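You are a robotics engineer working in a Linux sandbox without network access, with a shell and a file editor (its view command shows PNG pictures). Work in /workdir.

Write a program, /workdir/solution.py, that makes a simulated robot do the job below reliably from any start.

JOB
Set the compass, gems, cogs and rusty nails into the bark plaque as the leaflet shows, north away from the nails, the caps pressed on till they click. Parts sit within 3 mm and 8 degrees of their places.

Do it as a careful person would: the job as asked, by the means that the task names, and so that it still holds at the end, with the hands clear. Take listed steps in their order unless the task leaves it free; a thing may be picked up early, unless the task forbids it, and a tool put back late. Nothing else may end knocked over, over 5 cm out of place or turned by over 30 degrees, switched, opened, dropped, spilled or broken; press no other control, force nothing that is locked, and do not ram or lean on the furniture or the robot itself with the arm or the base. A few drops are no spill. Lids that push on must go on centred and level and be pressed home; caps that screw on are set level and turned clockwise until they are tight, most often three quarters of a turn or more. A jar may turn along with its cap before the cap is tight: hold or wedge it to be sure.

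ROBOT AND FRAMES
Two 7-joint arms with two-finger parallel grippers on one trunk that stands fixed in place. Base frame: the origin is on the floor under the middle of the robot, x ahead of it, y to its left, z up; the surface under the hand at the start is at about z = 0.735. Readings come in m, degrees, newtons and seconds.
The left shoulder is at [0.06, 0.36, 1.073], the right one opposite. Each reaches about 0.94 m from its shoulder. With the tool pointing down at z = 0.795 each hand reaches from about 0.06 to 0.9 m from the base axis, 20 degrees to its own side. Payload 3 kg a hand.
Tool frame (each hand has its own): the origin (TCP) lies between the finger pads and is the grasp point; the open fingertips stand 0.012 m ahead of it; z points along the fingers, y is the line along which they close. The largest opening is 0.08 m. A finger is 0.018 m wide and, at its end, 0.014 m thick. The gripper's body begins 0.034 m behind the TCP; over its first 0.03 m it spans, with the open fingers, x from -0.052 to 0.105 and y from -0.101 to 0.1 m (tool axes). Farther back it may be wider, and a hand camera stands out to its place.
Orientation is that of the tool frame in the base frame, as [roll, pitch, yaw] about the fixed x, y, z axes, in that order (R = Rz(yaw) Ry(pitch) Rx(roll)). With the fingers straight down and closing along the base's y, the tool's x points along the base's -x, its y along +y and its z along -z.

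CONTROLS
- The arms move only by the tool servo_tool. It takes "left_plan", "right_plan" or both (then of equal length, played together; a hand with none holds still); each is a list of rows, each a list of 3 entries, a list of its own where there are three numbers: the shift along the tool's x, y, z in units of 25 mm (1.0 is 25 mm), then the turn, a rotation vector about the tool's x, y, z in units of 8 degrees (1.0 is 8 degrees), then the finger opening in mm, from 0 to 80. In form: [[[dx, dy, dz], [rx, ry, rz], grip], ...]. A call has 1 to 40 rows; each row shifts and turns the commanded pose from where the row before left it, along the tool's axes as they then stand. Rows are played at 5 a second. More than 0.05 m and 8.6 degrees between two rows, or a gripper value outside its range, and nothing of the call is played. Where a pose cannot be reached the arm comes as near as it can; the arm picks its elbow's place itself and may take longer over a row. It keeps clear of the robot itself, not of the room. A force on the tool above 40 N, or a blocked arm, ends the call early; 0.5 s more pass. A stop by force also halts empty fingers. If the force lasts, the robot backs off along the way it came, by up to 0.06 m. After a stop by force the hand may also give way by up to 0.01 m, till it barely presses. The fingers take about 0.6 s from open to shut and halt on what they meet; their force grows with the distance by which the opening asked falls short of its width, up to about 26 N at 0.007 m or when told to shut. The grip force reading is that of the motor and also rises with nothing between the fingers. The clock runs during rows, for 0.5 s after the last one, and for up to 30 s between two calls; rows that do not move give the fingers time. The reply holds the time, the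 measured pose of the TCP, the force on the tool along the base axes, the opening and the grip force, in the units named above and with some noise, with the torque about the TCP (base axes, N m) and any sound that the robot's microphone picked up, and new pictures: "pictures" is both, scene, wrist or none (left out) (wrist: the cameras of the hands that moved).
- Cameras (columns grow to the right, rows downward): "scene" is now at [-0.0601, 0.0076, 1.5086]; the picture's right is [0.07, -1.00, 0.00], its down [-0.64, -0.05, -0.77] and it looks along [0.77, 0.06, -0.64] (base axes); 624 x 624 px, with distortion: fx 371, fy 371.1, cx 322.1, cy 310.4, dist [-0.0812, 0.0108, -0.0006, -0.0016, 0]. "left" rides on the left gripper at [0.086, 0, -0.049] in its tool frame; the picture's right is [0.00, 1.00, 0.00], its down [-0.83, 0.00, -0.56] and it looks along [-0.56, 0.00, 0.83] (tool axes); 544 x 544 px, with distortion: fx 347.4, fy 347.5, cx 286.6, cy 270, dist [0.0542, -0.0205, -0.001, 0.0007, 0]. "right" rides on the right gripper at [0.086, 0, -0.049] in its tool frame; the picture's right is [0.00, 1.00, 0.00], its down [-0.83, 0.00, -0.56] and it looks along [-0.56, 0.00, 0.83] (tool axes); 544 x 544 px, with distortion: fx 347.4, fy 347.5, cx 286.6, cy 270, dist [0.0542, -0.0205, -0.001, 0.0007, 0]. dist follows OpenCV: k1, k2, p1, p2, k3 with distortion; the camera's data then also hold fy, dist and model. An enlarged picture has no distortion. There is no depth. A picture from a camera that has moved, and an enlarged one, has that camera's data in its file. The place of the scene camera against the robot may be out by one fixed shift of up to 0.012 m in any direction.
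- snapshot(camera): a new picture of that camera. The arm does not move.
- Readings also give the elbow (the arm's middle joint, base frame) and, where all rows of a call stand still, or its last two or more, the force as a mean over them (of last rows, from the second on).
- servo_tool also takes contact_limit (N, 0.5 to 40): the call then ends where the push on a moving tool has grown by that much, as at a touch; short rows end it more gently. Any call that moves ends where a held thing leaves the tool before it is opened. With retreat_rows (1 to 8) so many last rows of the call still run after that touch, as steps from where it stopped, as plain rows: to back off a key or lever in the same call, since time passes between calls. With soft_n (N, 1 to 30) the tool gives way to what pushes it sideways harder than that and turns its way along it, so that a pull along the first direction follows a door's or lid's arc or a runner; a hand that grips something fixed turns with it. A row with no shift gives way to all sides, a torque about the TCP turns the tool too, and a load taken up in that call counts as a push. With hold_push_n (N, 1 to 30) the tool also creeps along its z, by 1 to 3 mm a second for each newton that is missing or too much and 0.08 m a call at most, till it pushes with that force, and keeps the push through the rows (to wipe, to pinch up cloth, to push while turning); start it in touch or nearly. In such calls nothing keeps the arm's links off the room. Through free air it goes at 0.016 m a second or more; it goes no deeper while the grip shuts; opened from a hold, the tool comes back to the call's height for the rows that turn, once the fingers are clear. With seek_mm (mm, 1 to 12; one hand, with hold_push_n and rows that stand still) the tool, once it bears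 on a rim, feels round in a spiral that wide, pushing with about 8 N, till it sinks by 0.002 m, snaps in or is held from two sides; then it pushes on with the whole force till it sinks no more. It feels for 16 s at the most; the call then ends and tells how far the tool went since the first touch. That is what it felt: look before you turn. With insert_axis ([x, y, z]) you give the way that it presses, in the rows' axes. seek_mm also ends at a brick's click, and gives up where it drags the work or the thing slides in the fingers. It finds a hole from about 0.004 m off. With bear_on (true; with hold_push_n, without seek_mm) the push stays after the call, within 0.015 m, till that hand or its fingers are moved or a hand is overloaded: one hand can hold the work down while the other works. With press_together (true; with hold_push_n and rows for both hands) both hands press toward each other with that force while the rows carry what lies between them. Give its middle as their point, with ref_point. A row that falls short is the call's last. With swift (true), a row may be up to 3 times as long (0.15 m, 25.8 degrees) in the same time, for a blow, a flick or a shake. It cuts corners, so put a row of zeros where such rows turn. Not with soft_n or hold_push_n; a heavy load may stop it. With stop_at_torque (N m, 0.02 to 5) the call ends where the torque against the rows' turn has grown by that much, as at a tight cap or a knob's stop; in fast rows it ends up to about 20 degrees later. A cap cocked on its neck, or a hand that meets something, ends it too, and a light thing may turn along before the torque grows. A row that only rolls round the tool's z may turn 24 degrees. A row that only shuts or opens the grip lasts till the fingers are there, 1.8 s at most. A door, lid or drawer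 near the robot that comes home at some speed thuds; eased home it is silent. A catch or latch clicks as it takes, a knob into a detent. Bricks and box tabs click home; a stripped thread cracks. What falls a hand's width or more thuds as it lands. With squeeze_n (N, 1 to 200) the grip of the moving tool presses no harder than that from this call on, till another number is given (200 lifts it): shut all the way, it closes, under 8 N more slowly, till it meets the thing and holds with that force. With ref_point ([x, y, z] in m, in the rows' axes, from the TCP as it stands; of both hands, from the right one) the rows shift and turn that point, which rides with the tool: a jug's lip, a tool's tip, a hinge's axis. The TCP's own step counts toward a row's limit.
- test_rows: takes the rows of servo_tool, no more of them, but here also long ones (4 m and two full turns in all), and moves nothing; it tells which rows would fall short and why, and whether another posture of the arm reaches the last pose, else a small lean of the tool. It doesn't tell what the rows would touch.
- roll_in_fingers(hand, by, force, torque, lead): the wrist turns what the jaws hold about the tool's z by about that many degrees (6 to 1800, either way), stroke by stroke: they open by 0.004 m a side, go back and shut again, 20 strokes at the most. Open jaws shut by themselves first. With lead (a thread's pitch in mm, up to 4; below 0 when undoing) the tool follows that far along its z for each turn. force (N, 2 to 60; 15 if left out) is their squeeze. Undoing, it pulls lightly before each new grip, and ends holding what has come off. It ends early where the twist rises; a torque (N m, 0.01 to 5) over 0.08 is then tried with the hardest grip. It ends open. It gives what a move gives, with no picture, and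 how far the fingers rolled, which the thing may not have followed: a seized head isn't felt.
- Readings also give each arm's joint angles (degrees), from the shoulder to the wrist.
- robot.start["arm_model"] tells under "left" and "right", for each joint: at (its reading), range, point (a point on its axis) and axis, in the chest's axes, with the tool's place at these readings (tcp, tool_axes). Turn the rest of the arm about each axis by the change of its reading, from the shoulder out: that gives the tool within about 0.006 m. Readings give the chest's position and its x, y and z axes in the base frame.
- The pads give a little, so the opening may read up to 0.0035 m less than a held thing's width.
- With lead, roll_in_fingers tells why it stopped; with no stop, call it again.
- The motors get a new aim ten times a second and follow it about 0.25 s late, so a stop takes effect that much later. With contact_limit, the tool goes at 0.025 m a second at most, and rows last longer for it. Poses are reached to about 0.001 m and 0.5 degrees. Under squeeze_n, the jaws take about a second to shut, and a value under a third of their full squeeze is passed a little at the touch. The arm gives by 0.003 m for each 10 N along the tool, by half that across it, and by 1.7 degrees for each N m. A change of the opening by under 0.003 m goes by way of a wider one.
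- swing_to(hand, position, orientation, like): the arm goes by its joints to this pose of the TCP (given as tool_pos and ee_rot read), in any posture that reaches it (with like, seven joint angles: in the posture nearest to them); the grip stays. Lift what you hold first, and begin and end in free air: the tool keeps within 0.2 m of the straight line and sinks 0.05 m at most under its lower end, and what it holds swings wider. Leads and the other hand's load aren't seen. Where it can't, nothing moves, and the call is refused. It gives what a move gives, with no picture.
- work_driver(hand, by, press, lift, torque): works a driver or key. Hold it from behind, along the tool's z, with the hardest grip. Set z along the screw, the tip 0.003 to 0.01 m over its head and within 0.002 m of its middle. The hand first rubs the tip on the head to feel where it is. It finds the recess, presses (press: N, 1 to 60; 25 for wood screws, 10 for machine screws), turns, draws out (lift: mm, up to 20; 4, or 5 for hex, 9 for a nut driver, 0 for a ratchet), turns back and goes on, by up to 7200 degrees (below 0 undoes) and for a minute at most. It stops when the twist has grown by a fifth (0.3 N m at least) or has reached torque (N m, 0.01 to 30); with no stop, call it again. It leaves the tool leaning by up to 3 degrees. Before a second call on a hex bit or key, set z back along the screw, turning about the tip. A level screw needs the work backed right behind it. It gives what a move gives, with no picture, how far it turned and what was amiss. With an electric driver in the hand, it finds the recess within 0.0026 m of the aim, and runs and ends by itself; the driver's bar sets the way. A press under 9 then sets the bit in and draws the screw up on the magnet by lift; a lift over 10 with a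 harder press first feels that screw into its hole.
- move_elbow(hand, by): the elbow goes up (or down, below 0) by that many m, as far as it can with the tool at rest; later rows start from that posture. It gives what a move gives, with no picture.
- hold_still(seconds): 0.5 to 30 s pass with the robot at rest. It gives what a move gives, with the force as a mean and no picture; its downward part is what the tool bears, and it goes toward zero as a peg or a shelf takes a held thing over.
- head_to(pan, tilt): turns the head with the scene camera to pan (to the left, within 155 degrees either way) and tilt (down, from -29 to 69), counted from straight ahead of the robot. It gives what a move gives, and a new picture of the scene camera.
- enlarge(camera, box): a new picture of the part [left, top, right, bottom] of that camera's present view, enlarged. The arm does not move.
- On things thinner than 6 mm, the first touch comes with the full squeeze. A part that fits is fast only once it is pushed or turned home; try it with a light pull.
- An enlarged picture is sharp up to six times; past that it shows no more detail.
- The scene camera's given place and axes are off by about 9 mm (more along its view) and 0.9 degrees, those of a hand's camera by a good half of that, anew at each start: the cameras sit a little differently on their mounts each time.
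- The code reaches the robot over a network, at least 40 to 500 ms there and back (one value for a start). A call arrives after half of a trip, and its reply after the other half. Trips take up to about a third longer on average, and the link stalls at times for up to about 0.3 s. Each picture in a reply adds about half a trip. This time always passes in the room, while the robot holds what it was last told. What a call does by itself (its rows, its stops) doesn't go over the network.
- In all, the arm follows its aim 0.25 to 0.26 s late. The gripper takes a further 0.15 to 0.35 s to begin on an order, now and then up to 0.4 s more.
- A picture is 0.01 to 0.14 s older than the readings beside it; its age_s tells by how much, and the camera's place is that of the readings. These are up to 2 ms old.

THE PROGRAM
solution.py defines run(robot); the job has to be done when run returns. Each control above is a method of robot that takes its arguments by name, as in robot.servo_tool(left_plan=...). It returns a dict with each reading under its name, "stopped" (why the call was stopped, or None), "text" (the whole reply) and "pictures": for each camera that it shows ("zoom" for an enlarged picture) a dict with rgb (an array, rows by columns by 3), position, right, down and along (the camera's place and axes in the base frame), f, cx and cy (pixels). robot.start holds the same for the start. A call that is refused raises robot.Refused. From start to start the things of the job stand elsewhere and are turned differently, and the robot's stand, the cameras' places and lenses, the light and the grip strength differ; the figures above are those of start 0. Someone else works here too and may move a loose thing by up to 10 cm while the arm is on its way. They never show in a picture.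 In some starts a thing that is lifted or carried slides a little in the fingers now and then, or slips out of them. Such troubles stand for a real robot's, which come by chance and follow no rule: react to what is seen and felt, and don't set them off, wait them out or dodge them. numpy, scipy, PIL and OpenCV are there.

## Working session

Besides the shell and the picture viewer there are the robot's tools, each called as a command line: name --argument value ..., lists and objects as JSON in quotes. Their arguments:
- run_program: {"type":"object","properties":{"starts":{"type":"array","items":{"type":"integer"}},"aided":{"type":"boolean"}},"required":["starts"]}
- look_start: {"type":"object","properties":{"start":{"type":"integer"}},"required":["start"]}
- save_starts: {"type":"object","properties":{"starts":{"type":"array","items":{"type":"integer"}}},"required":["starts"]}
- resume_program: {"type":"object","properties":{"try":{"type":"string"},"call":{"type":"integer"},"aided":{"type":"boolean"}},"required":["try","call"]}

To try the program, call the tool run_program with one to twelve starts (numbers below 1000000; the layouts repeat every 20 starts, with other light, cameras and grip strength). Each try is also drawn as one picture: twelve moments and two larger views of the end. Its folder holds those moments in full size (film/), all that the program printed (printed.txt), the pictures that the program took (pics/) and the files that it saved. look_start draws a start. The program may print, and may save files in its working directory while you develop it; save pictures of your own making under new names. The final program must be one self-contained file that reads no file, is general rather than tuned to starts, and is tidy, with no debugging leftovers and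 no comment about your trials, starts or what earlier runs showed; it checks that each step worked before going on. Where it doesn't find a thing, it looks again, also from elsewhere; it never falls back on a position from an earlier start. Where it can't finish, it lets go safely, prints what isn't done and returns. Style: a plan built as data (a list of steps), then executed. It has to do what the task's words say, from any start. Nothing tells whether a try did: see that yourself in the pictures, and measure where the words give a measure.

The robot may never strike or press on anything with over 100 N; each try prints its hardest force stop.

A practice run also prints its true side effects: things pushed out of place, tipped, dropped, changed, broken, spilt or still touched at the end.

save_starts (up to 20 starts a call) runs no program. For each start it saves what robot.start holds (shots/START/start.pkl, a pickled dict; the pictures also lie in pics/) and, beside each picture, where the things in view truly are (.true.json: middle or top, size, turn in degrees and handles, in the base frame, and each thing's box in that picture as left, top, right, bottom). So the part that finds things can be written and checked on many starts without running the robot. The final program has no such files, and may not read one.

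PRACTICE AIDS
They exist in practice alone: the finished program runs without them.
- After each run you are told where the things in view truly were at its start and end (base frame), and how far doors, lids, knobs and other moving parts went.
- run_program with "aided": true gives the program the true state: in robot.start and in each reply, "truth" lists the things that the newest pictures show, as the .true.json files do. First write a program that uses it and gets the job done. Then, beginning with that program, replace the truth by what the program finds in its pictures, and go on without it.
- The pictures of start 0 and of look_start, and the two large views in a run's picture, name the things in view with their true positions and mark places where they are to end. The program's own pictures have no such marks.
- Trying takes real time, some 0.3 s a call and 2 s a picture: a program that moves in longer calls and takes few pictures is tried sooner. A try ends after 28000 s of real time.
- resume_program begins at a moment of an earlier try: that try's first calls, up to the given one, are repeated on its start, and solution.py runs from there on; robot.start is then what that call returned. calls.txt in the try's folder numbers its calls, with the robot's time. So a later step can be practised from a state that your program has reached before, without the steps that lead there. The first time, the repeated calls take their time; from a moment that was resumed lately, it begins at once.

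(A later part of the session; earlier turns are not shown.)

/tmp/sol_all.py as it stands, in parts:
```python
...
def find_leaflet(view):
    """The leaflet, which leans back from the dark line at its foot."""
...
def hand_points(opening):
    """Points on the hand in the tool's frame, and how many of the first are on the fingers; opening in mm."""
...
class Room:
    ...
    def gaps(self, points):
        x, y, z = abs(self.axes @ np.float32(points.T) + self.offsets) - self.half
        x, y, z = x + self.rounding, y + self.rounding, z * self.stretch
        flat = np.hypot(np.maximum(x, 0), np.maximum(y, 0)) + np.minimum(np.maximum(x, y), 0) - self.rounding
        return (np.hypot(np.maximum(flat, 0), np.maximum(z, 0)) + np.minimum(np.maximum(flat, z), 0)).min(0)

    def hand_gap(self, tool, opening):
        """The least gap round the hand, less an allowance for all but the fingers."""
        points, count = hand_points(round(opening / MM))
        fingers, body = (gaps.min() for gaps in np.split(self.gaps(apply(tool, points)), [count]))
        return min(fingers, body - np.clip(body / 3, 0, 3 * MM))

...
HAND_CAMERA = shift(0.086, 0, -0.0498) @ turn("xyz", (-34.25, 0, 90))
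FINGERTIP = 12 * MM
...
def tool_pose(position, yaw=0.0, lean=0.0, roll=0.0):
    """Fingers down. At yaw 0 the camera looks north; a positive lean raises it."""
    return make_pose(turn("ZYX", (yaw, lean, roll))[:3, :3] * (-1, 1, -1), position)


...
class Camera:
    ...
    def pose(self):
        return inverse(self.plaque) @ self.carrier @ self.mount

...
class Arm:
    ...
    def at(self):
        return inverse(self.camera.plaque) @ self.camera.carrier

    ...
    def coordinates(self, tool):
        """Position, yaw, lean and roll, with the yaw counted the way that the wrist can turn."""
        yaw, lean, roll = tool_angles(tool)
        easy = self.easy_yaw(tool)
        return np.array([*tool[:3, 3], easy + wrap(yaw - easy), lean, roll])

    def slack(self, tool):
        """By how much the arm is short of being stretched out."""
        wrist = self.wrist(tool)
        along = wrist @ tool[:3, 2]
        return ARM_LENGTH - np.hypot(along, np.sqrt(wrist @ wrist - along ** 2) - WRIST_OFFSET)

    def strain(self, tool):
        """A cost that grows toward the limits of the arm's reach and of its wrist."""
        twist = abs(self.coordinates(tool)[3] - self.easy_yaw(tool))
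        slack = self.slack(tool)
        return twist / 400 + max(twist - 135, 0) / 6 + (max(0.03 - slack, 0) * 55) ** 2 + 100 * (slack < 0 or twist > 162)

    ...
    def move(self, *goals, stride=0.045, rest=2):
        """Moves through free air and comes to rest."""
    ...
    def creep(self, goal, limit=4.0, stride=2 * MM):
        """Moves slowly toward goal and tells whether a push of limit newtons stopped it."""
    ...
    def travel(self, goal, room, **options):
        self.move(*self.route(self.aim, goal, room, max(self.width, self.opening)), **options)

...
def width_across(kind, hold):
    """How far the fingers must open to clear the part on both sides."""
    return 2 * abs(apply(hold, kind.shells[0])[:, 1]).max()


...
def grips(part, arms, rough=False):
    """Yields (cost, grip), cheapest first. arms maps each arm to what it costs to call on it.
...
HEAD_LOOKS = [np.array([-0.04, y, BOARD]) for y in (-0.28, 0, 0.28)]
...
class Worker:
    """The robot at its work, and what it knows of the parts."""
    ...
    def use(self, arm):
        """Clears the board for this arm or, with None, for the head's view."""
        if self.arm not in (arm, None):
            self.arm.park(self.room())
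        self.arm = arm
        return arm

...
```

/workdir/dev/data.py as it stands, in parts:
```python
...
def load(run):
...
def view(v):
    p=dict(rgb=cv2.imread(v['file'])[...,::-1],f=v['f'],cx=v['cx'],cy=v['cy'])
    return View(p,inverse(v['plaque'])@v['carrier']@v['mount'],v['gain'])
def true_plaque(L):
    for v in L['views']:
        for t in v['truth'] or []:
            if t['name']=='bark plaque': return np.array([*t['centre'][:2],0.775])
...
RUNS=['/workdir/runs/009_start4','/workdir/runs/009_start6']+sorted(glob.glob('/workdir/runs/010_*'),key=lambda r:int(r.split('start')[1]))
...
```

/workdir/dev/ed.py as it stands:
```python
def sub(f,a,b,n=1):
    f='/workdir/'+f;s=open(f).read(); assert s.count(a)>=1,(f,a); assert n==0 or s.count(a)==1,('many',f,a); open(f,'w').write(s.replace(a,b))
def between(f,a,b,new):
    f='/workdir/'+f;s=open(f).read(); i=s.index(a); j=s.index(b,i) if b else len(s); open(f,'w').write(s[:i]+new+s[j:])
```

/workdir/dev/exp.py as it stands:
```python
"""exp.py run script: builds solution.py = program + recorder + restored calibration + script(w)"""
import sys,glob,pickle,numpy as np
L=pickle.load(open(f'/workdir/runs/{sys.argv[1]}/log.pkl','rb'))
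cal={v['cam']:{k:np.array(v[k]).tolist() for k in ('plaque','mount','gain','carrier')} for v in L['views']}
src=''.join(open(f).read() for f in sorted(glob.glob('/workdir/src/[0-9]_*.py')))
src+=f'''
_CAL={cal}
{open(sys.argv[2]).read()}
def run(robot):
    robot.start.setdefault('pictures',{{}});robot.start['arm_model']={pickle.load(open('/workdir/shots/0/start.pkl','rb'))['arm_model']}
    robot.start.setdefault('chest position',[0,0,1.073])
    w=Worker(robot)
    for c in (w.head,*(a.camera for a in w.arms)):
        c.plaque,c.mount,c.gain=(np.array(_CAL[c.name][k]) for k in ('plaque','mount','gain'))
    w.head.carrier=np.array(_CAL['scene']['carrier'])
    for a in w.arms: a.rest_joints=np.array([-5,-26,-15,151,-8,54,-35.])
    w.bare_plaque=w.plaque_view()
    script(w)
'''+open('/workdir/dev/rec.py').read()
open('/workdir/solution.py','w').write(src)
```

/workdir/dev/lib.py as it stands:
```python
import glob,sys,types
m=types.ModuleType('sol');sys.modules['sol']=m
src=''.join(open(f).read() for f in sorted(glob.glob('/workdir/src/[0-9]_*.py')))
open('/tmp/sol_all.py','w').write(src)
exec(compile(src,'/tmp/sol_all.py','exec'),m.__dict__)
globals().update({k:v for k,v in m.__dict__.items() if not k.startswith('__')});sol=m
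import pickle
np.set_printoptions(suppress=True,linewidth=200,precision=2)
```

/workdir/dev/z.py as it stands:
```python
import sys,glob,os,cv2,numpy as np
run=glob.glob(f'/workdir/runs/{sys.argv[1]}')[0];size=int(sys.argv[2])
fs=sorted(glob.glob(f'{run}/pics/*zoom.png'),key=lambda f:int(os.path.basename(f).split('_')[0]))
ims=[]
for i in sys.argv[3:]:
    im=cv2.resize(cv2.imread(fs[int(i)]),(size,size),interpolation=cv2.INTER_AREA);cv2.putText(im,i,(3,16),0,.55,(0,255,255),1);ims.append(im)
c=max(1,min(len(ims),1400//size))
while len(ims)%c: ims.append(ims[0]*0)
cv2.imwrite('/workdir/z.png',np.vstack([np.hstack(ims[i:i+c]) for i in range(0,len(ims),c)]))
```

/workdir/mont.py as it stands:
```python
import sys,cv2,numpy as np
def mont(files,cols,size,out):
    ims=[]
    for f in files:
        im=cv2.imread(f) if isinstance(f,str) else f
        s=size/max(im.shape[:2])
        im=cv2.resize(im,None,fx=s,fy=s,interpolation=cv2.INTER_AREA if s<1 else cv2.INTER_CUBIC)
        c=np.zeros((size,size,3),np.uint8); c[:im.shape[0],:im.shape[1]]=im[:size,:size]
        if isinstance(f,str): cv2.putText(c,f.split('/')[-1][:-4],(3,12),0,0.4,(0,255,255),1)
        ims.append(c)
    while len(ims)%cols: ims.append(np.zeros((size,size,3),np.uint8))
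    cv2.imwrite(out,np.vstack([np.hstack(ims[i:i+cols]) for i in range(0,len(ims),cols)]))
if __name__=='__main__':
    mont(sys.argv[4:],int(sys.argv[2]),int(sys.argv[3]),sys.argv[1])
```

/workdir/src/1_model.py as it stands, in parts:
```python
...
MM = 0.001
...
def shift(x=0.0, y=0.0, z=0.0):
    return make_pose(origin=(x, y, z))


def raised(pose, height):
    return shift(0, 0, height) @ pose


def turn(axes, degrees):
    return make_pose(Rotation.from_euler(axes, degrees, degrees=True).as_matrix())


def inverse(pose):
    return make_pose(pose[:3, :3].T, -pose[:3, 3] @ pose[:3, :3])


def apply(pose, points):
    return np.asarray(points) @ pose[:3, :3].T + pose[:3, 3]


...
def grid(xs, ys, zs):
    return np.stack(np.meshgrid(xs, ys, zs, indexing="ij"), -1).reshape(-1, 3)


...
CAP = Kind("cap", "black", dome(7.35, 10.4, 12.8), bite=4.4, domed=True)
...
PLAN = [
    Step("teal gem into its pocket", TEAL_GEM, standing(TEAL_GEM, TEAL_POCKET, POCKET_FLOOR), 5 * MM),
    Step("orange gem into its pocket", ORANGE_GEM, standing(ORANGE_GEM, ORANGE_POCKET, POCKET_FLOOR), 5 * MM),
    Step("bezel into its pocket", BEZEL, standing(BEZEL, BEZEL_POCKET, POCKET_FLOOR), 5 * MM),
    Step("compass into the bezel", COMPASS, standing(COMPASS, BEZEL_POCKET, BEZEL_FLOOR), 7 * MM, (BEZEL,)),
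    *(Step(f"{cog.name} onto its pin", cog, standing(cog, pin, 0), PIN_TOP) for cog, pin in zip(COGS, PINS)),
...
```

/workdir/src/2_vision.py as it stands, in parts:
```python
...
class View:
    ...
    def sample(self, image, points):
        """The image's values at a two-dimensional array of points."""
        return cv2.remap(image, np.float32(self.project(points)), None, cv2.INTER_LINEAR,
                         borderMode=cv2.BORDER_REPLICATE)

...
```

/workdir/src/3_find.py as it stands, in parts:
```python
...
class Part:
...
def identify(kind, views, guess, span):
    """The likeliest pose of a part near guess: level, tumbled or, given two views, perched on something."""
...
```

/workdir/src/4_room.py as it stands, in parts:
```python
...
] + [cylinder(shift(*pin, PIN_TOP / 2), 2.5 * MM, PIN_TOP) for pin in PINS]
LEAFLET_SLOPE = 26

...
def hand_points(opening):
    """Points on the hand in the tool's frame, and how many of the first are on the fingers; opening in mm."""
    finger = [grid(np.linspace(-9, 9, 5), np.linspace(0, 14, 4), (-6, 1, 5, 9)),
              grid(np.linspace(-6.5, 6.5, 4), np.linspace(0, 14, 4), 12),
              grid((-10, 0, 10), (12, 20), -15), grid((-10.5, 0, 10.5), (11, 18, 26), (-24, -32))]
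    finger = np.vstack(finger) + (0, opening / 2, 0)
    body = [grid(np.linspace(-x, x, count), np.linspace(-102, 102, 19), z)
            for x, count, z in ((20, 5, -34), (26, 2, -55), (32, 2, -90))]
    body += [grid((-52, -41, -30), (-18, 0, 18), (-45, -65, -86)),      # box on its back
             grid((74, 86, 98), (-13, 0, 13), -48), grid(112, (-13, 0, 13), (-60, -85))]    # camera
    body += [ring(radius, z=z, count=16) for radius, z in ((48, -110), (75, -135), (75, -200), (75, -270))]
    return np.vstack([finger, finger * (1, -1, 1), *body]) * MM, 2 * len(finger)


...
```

```bash
cd /workdir && cat dev/data.py; python3 dev/z.py 012_start4 540 92 93 95; cat > dev/t4.py <<'E'
from data import *
import time
class Fake:
    Refused=KeyError
    def __init__(s,n): s.start=pickle.load(open(f'/workdir/shots/{n}/start.pkl','rb'))
    def test_rows(s,**k): return {'text':''}
L=load('/workdir/runs/012_start4');w=Worker(Fake(4))
for a in w.arms: a.camera.plaque=[v for v in L['views'] if v['cam']==a.side][-1]['plaque'];a.park=lambda room:None
lf=find_leaflet(view(L['views'][95]));w.fixtures.append(lf);print((lf.pose@shift(-.05,0,-.15))[:3,3]*1000,lf.pose[:3,:3])
V=[view(L['views'][i]) for i in (92,93)];b=identify(CAP,V,np.array([.1826,-.0305,-.0317]),.006);print(b.middle*1000,b.pose[:3,2])
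for st in PLAN[:9]: w.seated[st]=Part(st.kind,st.seat,1)
room=w.room()
if __name__=='__main__':
  for rough in (False,True):
    G=list(grips(b,{a:0 for a in w.arms},rough))
    F=sorted([(room.hand_gap(g.tool,width_across(CAP,g.hold)+.004),c,g) for c,g in G],key=lambda f:-f[0])
    print(len(G))
    for gap,c,g in F[:6]:
        pts,pad=hand_points(round(width_across(CAP,g.hold)*1000+4));gp=room.gaps(apply(g.tool,pts));i=gp.argmin()
        print(round(gap*1000,1),round(c,1),g.arm.side,g.arm.coordinates(g.tool)[3:],tuple(map(float,g.style)),round(g.arm.slack(g.tool),3),pts[i]*1000,apply(g.tool,pts[i])*1000)
E
cd dev; python3 t4.py
```

```text
from lib import *
import glob,json,os
NAMES={'bezel':BEZEL,'compass':COMPASS,'teal':TEAL_GEM,'orange':ORANGE_GEM,'large brass':LARGE_COG,'copper':MEDIUM_COG,'small steel':SMALL_COG,'dome cap':CAP,'nail':NAIL}
def kind_of(n):
    for k,v in NAMES.items():
        if k in n: return v
def load(run):
    L=pickle.load(open(f'{run}/log.pkl','rb'));fs=sorted(glob.glob(f'{run}/pics/*zoom.png'),key=lambda f:int(os.path.basename(f).split('_')[0]))
    for v in L['views']: v['file']=fs[v['i']];v['run']=run
    if run.split('/')[-1][:3] in ('009','010'):
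        for cam in ('scene','left','right'):
            vs=[v for v in L['views'] if v['cam']==cam]
            for v in vs: v['plaque'],v['mount'],v['gain']=vs[-1]['plaque'],vs[-1]['mount'],1
            g=colour_gain([view(v) for v in vs if v['tag'] in ('cal','headcal')])
            for v in vs: v['gain']=g
    return L
def view(v):
    p=dict(rgb=cv2.imread(v['file'])[...,::-1],f=v['f'],cx=v['cx'],cy=v['cy'])
    return View(p,inverse(v['plaque'])@v['carrier']@v['mount'],v['gain'])
def true_plaque(L):
    for v in L['views']:
        for t in v['truth'] or []:
            if t['name']=='bark plaque': return np.array([*t['centre'][:2],0.775])
def all_truth(L):
    T={}
    for v in L['views']:
        for t in v['truth'] or []:
            if 'centre' in t and kind_of(t['name']): T.setdefault((t['name'],round(t['centre'][0]*50),round(t['centre'][1]*50)),t)
    return list(T.values())
RUNS=['/workdir/runs/009_start4','/workdir/runs/009_start6']+sorted(glob.glob('/workdir/runs/010_*'),key=lambda r:int(r.split('start')[1]))
def part_views():
    out=[]
    for r in RUNS:
        L=load(r);tp=true_plaque(L);g={}
        for v in L['views']:
            if v['tag'][:1]==('part',): g.setdefault(str(v['tag'][2]['centre']),[]).append(v)
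        for vs in g.values():
            t=vs[0]['tag'][2]
            out.append(dict(run=r.split('start')[1],kind=kind_of(t['name']),t=t,c=np.array(t['centre'])-tp,vs=vs))
    return out
import sys; sys.path.append('/workdir')
from mont import mont
def draw(v,part,r=None,size=300,text=''):
    r=r or part.kind.size+0.01
    c=v.project(part.middle);h=r*v.scale(part.middle);s=size/2/h
    M=np.float32([[s,0,size/2-s*c[0]],[0,s,size/2-s*c[1]]])
    im=cv2.warpAffine(np.clip(v.rgb*1.2,0,255).astype(np.uint8)[...,::-1],M,(size,size),flags=cv2.INTER_CUBIC)
    for x,y in v.project(part.kind.edges(part.pose,v.eye)[:,:3])*s+M[:,2]: cv2.circle(im,(round(x),round(y)),1,(255,0,255),-1)
    cv2.putText(im,text,(3,16),0,.55,(0,255,255),1);return im
[187.94  -4.92 -40.  ] [[ 0.9   0.03  0.44]
 [-0.02  1.   -0.01]
 [-0.44  0.    0.9 ]]
[182.94 -30.64 -31.94] [-0.34 -0.79 -0.51]
13
-73.2 9.8 right [ 69.51 -37.74 -19.65] (82.5, 2.5, 3.0) 0.001 [ 20. 102. -34.] [ 71.15 -13.01 -40.3 ]
-80.5 10.6 right [ 69.51 -37.74 -19.65] (82.5, 2.5, 6.0) 0.002 [ 20. 102. -34.] [ 70.32 -15.23 -42.13]
-84.0 10.3 right [ 69.51 -37.74 -19.65] (82.5, 1.2, 6.0) 0.001 [ 20. 102. -34.] [ 71.   -14.68 -43.1 ]
-95.5 10.8 right [ 73.05 -44.75 -21.99] (75.0, 2.5, -6.0) 0.0 [112.  13. -60.] [ 112.02 -131.98  -63.86]
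-103.9 9.4 right [ 73.05 -44.75 -21.99] (75.0, 2.5, -3.0) 0.001 [112.  13. -60.] [ 111.4  -134.02  -65.98]
-112.4 8.5 right [ 73.05 -44.75 -21.99] (75.0, 2.5, 0.0) 0.002 [112.  13. -60.] [ 110.78 -136.06  -68.09]
678
0.0 5.4 left [-180.   30.    0.] (30.0, 4.0, 3.0) 0.017 [ 98.  13. -48.] [240.61 -43.64  70.17]
-1.6 6.3 left [-180.   30.    0.] (30.0, 4.0, 6.0) 0.015 [ 98.  13. -48.] [243.21 -43.64  71.67]
-2.9 4.9 left [-180.   30.    0.] (30.0, 2.5, 6.0) 0.014 [ 98.  13. -48.] [243.96 -43.64  70.37]
-2.9 4.0 left [-180.   30.    0.] (30.0, 2.5, 3.0) 0.016 [-52. -18. -45.] [112.96 -12.64  -8.73]
-3.7 4.4 left [-198.   30.    0.] (30.0, 4.0, 0.0) 0.024 [-52. -18. -45.] [118.76   9.14  -8.93]
-3.7 4.5 left [-180.   30.    0.] (30.0, 4.0, 0.0) 0.019 [-52. -18. -45.] [109.61 -12.64  -8.93]
```

View /workdir/z.png

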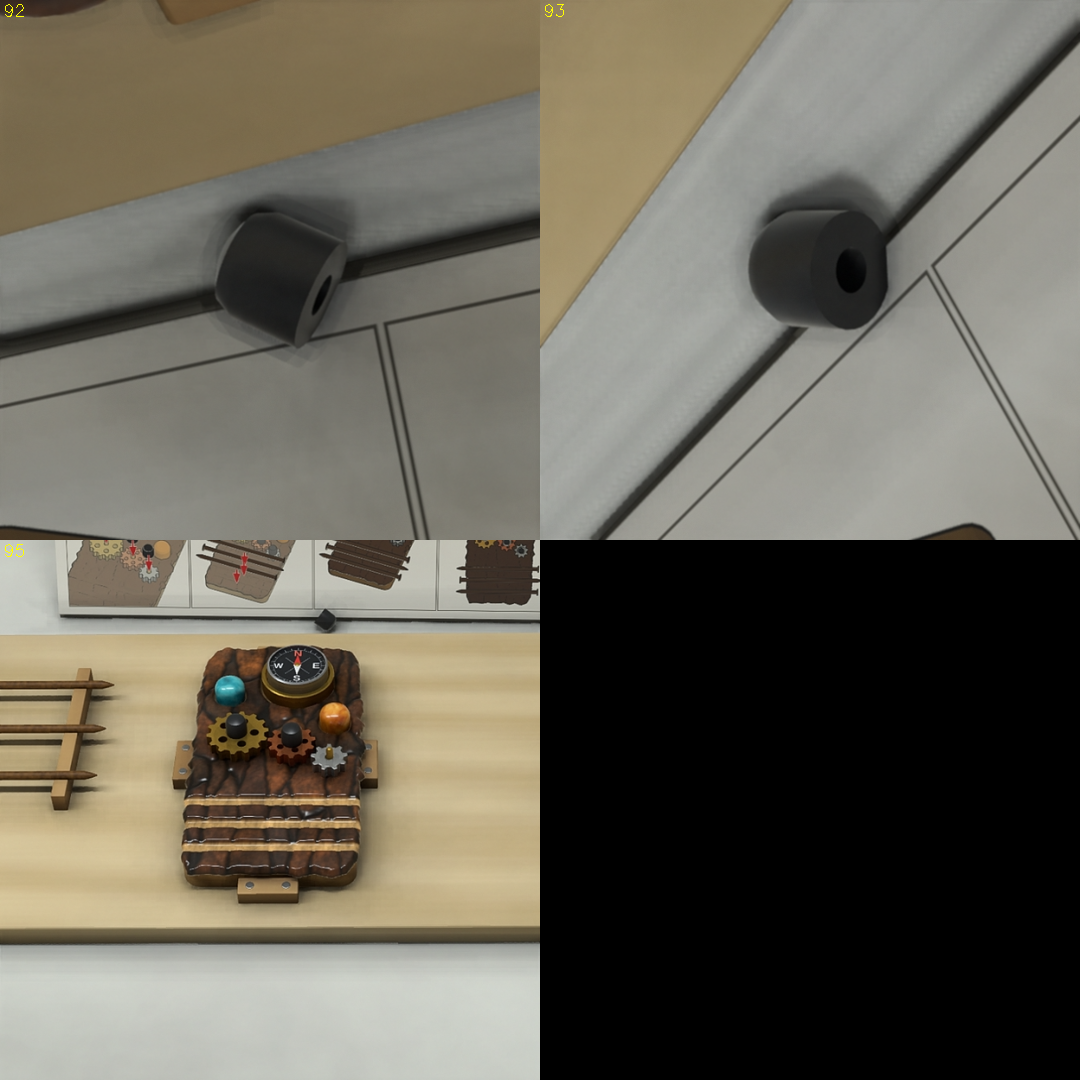

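```bash
cd /workdir/dev && cat > t4b.py <<'E'
from t4 import *
rng=np.random.default_rng(0)
for name,backs,asides in (('grip',(1.2,3),5),('shove',(3,6.5),7)):
  out=[]
  for i in range(30000):
    yaw=rng.choice([0,180])+rng.uniform(-40,40);lean=rng.uniform(-20,45);roll=rng.uniform(-15,15)*(i%2);back=rng.uniform(*backs);aside=rng.uniform(-asides,asides)
    t=tool_pose(b.middle,yaw,lean,roll)@shift(aside*MM,0,(CAP.bite-back)*MM-FINGERTIP)
    s=[a.strain(t) for a in w.arms]
    if min(s)>15: continue
    pts,_=hand_points(21);gp=room.gaps(apply(t,pts));i=gp.argmin()
    out.append((gp[i]*1000,yaw,lean,roll,back,aside,*s,*pts[i]*1000))
  out=np.array(sorted(out,reverse=True));print(name);print(out[:8]);print(out[out[:,3]==0][:6])
E
python3 t4b.py
```

```text
[187.94  -4.92 -40.  ] [[ 0.9   0.03  0.44]
 [-0.02  1.   -0.01]
 [-0.44  0.    0.9 ]]
[182.94 -30.64 -31.94] [-0.34 -0.79 -0.51]
grip
[[ -0.09 167.41  31.43 -10.98   2.4    4.06 105.99   0.96   6.5  -24.5   12.  ]
 [ -0.5  184.72  31.75  -0.     2.81   1.41 106.56   0.73   6.5   24.5   12.  ]
 [ -0.96 185.41  30.04   0.     2.67   0.18 107.02   0.91 -52.   -18.   -45.  ]
 [ -1.01 184.95  35.15   0.     2.47   2.41 105.51   0.49   6.5   24.5   12.  ]
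 [ -1.17 185.56  33.03   2.18   1.49   0.29 106.56   0.51 -41.   -18.   -45.  ]
 [ -1.25 181.42  32.57  -4.16   2.49   0.27 105.51   0.81 -52.   -18.   -45.  ]
 [ -1.27 183.73  33.19   0.     2.24   2.97 106.49   0.64   6.5   24.5   12.  ]
 [ -1.29 189.4   34.33   3.76   2.64   2.62 106.05   0.46   6.5   24.5   12.  ]]
[[ -0.5  184.72  31.75  -0.     2.81   1.41 106.56   0.73   6.5   24.5   12.  ]
 [ -0.96 185.41  30.04   0.     2.67   0.18 107.02   0.91 -52.   -18.   -45.  ]
 [ -1.01 184.95  35.15   0.     2.47   2.41 105.51   0.49   6.5   24.5   12.  ]
 [ -1.27 183.73  33.19   0.     2.24   2.97 106.49   0.64   6.5   24.5   12.  ]
 [ -1.37 184.65  29.42   0.     2.65   0.3  107.44   0.97  98.    13.   -48.  ]
 [ -1.59 183.05  33.02  -0.     2.04   3.55 106.78   0.66 -52.   -18.   -45.  ]]
shove
[[  2.02 177.54  31.93  -0.29   6.12   5.81 107.67   0.54 -52.    18.   -45.  ]
 [  1.31 177.59  32.03   0.     5.33   5.86 107.89   0.56   6.5  -24.5   12.  ]
 [  1.03 170.18  31.15  -4.99   6.42   6.01 107.39   0.66   6.5  -24.5   12.  ]
 [  0.92 173.03  31.66  -7.52   5.68   4.59 105.84   0.82 -52.    18.   -45.  ]
 [  0.58 174.66  30.27  -2.14   4.43   3.93 108.23   0.74  98.   -13.   -48.  ]
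 [  0.42  23.95 -10.14 -14.81   5.25   3.73 125.29   2.79  -6.5  -24.5   12.  ]
 [  0.37 177.36  30.7    0.     6.36   3.48 107.95   0.54 -52.    18.   -45.  ]
 [  0.36 178.83  31.03  -0.     4.78   6.81 108.42   0.76   6.5   24.5   12.  ]]
[[  1.31 177.59  32.03   0.     5.33   5.86 107.89   0.56   6.5  -24.5   12.  ]
 [  0.37 177.36  30.7    0.     6.36   3.48 107.95   0.54 -52.    18.   -45.  ]
 [  0.36 178.83  31.03  -0.     4.78   6.81 108.42   0.76   6.5   24.5   12.  ]
 [  0.34 183.14  32.08   0.     5.46   5.26 106.8    0.67   6.5   24.5   12.  ]
 [  0.16 176.14  30.05   0.     5.37   2.66 108.57   0.59 -52.    18.   -45.  ]
 [  0.11 178.94  31.16   0.     4.64   3.66 107.78   0.61 -52.   -18.   -45.  ]]
```

```bash
cd /workdir/dev && cat > e_probe.py <<'E'
def script(w):
    w.fixtures.append(find_leaflet(w.head.view(HEAD_LOOKS[1],.19)))
    for st in PLAN[:9]: w.seated[st]=Part(st.kind,st.seat,1)
    w.arm=w.arms[0] if w.arms[0].at[2,3]<.2 else w.arms[1]
    a=w.use(w.arms[1]);room=w.room();a.opening=.021
    print((w.fixtures[-1].pose@shift(-.05,0,-.15))[:3,3]*1000)
    for x,y,yaw,lean in ((.178,.11,180,10),(.178,.11,180,20),(.178,.11,180,26),(.178,.04,180,30),(.178,.04,180,36),(.172,.04,180,30),(.168,.045,180,22)):
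        t=tool_pose((x,y,-.037),yaw,lean)@shift(0,0,-.012)
        a.travel(t@shift(0,0,-.06) if lean>15 else raised(t,.1),room)
        s=a.creep(t,3,.003)
        pts,_=hand_points(21);gp=room.gaps(apply(a.at,pts));i=gp.argmin()
        print(x,y,yaw,lean,s,'tip',apply(a.at,(0,0,.012))*1000,'gap',round(gp[i]*1000,1),pts[i]*1000,apply(a.at,pts[i])*1000)
        a.move(shift(-.01,0,.05)@a.aim,stride=.01)
E
python3 exp.py 012_start4 e_probe.py
```

```text
(no output)
```

resume_program --try "012_start4" --call 346

```text
start 4: the program ran to its end; ended at 554 s after 26 calls; force stops 0; side effects: none; picture: runs/014_start4/film.png
truly, at the start (base frame, m): brass bezel middle [0.587, -0.141, 0.759], turned 176.0 degrees; large compass middle [0.762, -0.055, 0.761], turned 81.0 degrees; teal resin gem middle [0.591, 0.211, 0.762], turned -163.0 degrees; orange resin gem middle [0.561, 0.169, 0.762], turned 142.0 degrees; large brass cog middle [0.489, 0.02, 0.739], turned -106.0 degrees; medium copper cog middle [0.792, -0.206, 0.757], turned -155.0 degrees; small steel cog middle [0.68, -0.079, 0.757], turned -171.0 degrees; long rusty nail middle [0.652, 0.275, 0.768], turned -90.0 degrees; long rusty nail middle [0.7, 0.275, 0.768], turned -90.0 degrees; long rusty nail middle [0.748, 0.275, 0.768], turned -90.0 degrees; black dome cap middle [0.854, 0.044, 0.743], turned 162.0 degrees; black dome cap middle [0.704, 0.162, 0.76], turned -60.0 degrees; blue work t-shirt middle [0.679, 0.602, 0.785], its own corners (two of the hem, then the upper outer ends) [[0.636, 0.503, 0.741], [0.654, 0.535, 0.74], [0.719, 0.505, 0.769], [0.704, 0.505, 0.743]], the middle of its top edge [0.7, 0.66, 0.818], 12% lying open; bark plaque middle [0.672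, 0.075, 0.772], turned -90.0 degrees; washing basket middle [0.685, 0.605, 0.777], turned -180.0 degrees; plaque work board middle [0.677, 0.075, 0.751], turned -90.0 degrees
truly, at the end (base frame, m): brass bezel middle [0.744, 0.062, 0.776], turned 175.0 degrees; large compass middle [0.744, 0.061, 0.784], turned -90.0 degrees; teal resin gem middle [0.729, 0.111, 0.779], turned -154.0 degrees; orange resin gem middle [0.699, 0.033, 0.779], turned 139.0 degrees; large brass cog middle [0.68, 0.102, 0.779], turned -90.0 degrees; medium copper cog middle [0.67, 0.063, 0.779], turned -90.0 degrees; small steel cog middle [0.655, 0.036, 0.779], turned 150.0 degrees; long rusty nail middle [0.652, 0.275, 0.768], turned -90.0 degrees; long rusty nail middle [0.7, 0.275, 0.768], turned -90.0 degrees; long rusty nail middle [0.748, 0.275, 0.768], turned -90.0 degrees; black dome cap middle [0.671, 0.063, 0.79], turned -53.0 degrees; black dome cap middle [0.855, 0.044, 0.743], turned 161.0 degrees; black dome cap middle [0.68, 0.103, 0.79], turned -48.0 degrees; plaque leaflet middle [0.96, 0.052, 0.868], turned -92.0 degrees; bark plaque middle [0.672, 0.075, 0.772], turned -90.0 degrees; plaque work board middle [0.677, 0.075, 0.751], turned -90.0 degrees
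[187.9  -4.9 -40. ]
0.178 0.11 180 10 True tip [179.6 110.2   8.7] gap -16.4 [112.  13. -60.] [276.9  96.5  99.5]
0.178 0.11 180 20 True tip [178.9 110.7 -33.3] gap -11.6 [112.  13. -60.] [258.8  97.1  73.1]
0.178 0.11 180 26 True tip [179.4 110.8 -35.2] gap -0.3 [ 98.  13. -48.] [240.7  97.4  61.9]
0.178 0.04 180 30 True tip [171.9  41.2 -22.4] gap 1.6 [-52.  18. -45.] [98.2 23.1  0.4]
0.178 0.04 180 36 True tip [164.7  40.3 -15.1] gap 0.1 [-52.  18. -45.] [89.1 22.1  0. ]
0.172 0.04 180 30 True tip [165.8  40.4 -22.5] gap 1.5 [ -9.  -24.5   9. ] [156.5  64.9 -24.3]
0.168 0.045 180 22 True tip [161.5  45.1 -17.6] gap 7.1 [-6.5 24.5 12. ] [155.5  20.6 -20.2]
```

```bash
cd /workdir/dev && python3 - <<'E'
from t4 import *
for f in glob.glob('/workdir/shots/4/pics/*.true.json'):
    for t in (lambda j:j if isinstance(j,list) else j.get('things',j))(json.load(open(f))):
        if 'leaflet' in str(t): print(t)
seen=set()
for v in L['views']:
    for t in v['truth'] or []:
        if 'leaflet' in t['name'] and not seen: print(t);seen.add(1)
S=pickle.load(open('/workdir/shots/4/start.pkl','rb'))
v0=L['views'][0];v0=dict(v0,plaque=L['views'][95]['plaque'],mount=L['views'][95]['mount']);H=view(v0)
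foot=lf.pose@shift(-.05,0,-.15)@turn('y',-26)
ims=[]
for sl in (26,30,35):
    P=apply(foot@turn('y',sl),grid(0,np.arange(.33,-.33,-.001),np.arange(.33,-.01,-.001))).reshape(660,-1,3).transpose(1,0,2)
    im=np.uint8(np.clip(H.sample(H.rgb,P),0,255))[...,::-1].copy()
    for c in range(20,660,62): cv2.line(im,(c,0),(c,340),(255,0,0),1)
    ims.append(im)
cv2.imwrite('/workdir/z.png',np.vstack(ims))
E
```

```text
[187.94  -4.92 -40.  ] [[ 0.9   0.03  0.44]
 [-0.02  1.   -0.01]
 [-0.44  0.    0.9 ]]
[182.94 -30.64 -31.94] [-0.34 -0.79 -0.51]
{'name': 'plaque leaflet', 'centre': [0.958, 0.052, 0.868], 'size': [0.42, 0.193, 0.265], 'yaw': -91.0, 'tilt': 0, 'foot_top_z': [0.735, 1.0]}
```

View /workdir/z.png

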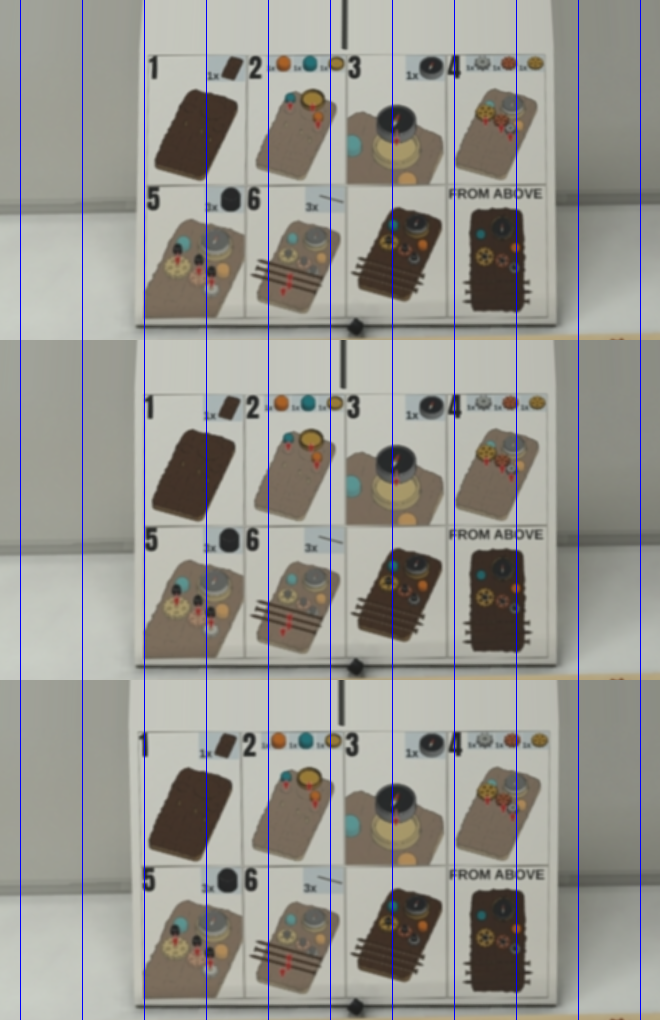

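```bash
cd /workdir/dev && python3 - <<'E'
from ed import *
sub('src/4_room.py','LEAFLET_SLOPE = 26','LEAFLET_SLOPE = 30')
sub('src/4_room.py','''(-6, 1, 5, 9)),
              grid(np.linspace(-6.5, 6.5, 4), np.linspace(0, 14, 4), 12),
''','''(-6, 0, 4, 8, 12)),
''')
sub('src/4_room.py','''    body += [grid((-52, -41, -30), (-18, 0, 18), (-45, -65, -86)),      # box on its back
             grid((74, 86, 98), (-13, 0, 13), -48), grid(112, (-13, 0, 13), (-60, -85))]    # camera
''','''    body += [grid((-52, -41, -30), (-18, 0, 18), (-45, -65, -86))]      # the box on its back, then the camera
    body += [grid(x, (-13, 0, 13), z) for x, z in ((74, -48), (86, -49), (96, -55), (107, -64), (112, -85))]
''')
E
python3 t4.py | tail -6; python3 - <<'E'
from data import *
for r in sorted(glob.glob('/workdir/runs/01[12]_*'))+RUNS[:8]:
    L=pickle.load(open(r+'/log.pkl','rb'));tp=true_plaque(L)
    print(r[-10:],*[(c,([v for v in L['views'] if v['cam']==c][-1]['plaque'][:3,3]-tp)*1000,(inverse(HAND_CAMERA)@[v for v in L['views'] if v['cam']==c][-1]['mount'])[:3,3]*1000) for c in ('left','right')])
E
```

```text
1.3 5.7 left [-180.    22.5    0. ] (22.5, 4.0, 0.0) 0.005 [ 9.  25.5 12. ] [191.41 -56.14 -28.87]
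1.0 4.4 left [-180.    22.5    0. ] (22.5, 1.2, -3.0) 0.006 [ 9.  25.5 12. ] [189.71 -56.14 -32.6 ]
0.8 5.4 left [-180.   30.    0.] (30.0, 4.0, 3.0) 0.017 [ 9.  25.5 12. ] [193.54 -56.14 -26.29]
0.7 5.0 left [-180.    22.5    0. ] (22.5, 2.5, -3.0) 0.007 [-52. -18. -45.] [111.05 -12.64  -2.09]
0.3 6.1 left [-180.    22.5    0. ] (22.5, 4.0, -3.0) 0.008 [-52. -18. -45.] [110.47 -12.64  -0.7 ]
0.2 4.6 left [-180.    22.5    0. ] (22.5, 2.5, 0.0) 0.005 [ 9.  25.5 12. ] [191.99 -56.14 -30.26]
011_start5 ('left', array([-0.18,  0.32,  0.55]), array([ 7.21,  3.13, -1.97])) ('right', array([-0.05,  0.34, -0.07]), array([-4.87, -2.19, -0.17]))
012_start0 ('left', array([-0.2 ,  0.04, -0.89]), array([ 0.46, -4.22,  6.37])) ('right', array([0.03, 0.04, 0.5 ]), array([-0.05, -2.24,  8.02]))
012_start1 ('left', array([-0.23,  0.25, -0.33]), array([-2.78,  0.21,  2.84])) ('right', array([-0.16,  0.49, -0.95]), array([-3.35,  0.09,  7.78]))
012_start4 ('left', array([-0.03,  0.26, -0.44]), array([1.25, 1.41, 4.92])) ('right', array([-0.  ,  0.39, -0.15]), array([ 1.67, -0.39,  4.63]))
012_start6 ('left', array([-0.18, -0.03,  0.62]), array([ 2.58,  3.76, -2.09])) ('right', array([-0.19, -0.26, -0.54]), array([2.27, 1.54, 6.45]))
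012_start7 ('left', array([-0.17,  0.37,  0.23]), array([ 1.02,  2.37, -2.37])) ('right', array([-0.18,  0.45, -0.95]), array([-4.07, -3.42,  2.47]))
012_start9 ('left', array([-0.19,  0.21,  0.06]), array([ 2.23,  0.7 , -6.07])) ('right', array([-0.04,  0.31, -0.31]), array([ 0.6 ,  0.03, -3.  ]))
009_start4 ('left', array([-0.16,  0.11, -0.79]), array([0.65, 1.51, 4.72])) ('right', array([-0.16,  0.44, -0.1 ]), array([ 1.73, -0.33,  4.4 ]))
009_start6 ('left', array([-0.12, -0.05, -0.41]), array([ 2.28,  3.56, -1.73])) ('right', array([-0.11, -0.01, -1.22]), array([2.33, 1.49, 6.32]))
010_start0 ('left', array([-0.08, -0.04, -0.45]), array([ 0.68, -3.16,  5.33])) ('right', array([-0.14,  0.07, -0.35]), array([ 0.79, -2.36,  8.3 ]))
010_start1 ('left', array([ 0.01,  0.09, -0.79]), array([-2.47,  0.67,  2.71])) ('right', array([-0.05,  0.16, -0.58]), array([-3.21,  1.13,  7.  ]))
010_start2 ('left', array([-0.12,  0.21, -0.24]), array([1.53, 6.19, 3.96])) ('right', array([-0.1 ,  0.24, -0.97]), array([-0.71, -4.17, -3.52]))
010_start7 ('left', array([-0.05,  0.2 , -0.7 ]), array([ 0.43,  2.07, -1.95])) ('right', array([-0.12,  0.33, -1.19]), array([-4.25, -3.27,  2.07]))
010_start9 ('left', array([0.  , 0.24, 0.18]), array([ 1.95,  0.56, -6.34])) ('right', array([-0.19,  0.34, -1.38]), array([ 0.75,  0.02, -2.79]))
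10_start12 ('left', array([-0.08,  0.29, -0.37]), array([-5.57,  1.36, -3.59])) ('right', array([-0.12,  0.23, -0.7 ]), array([ 1.65, -2.66,  1.94]))
```

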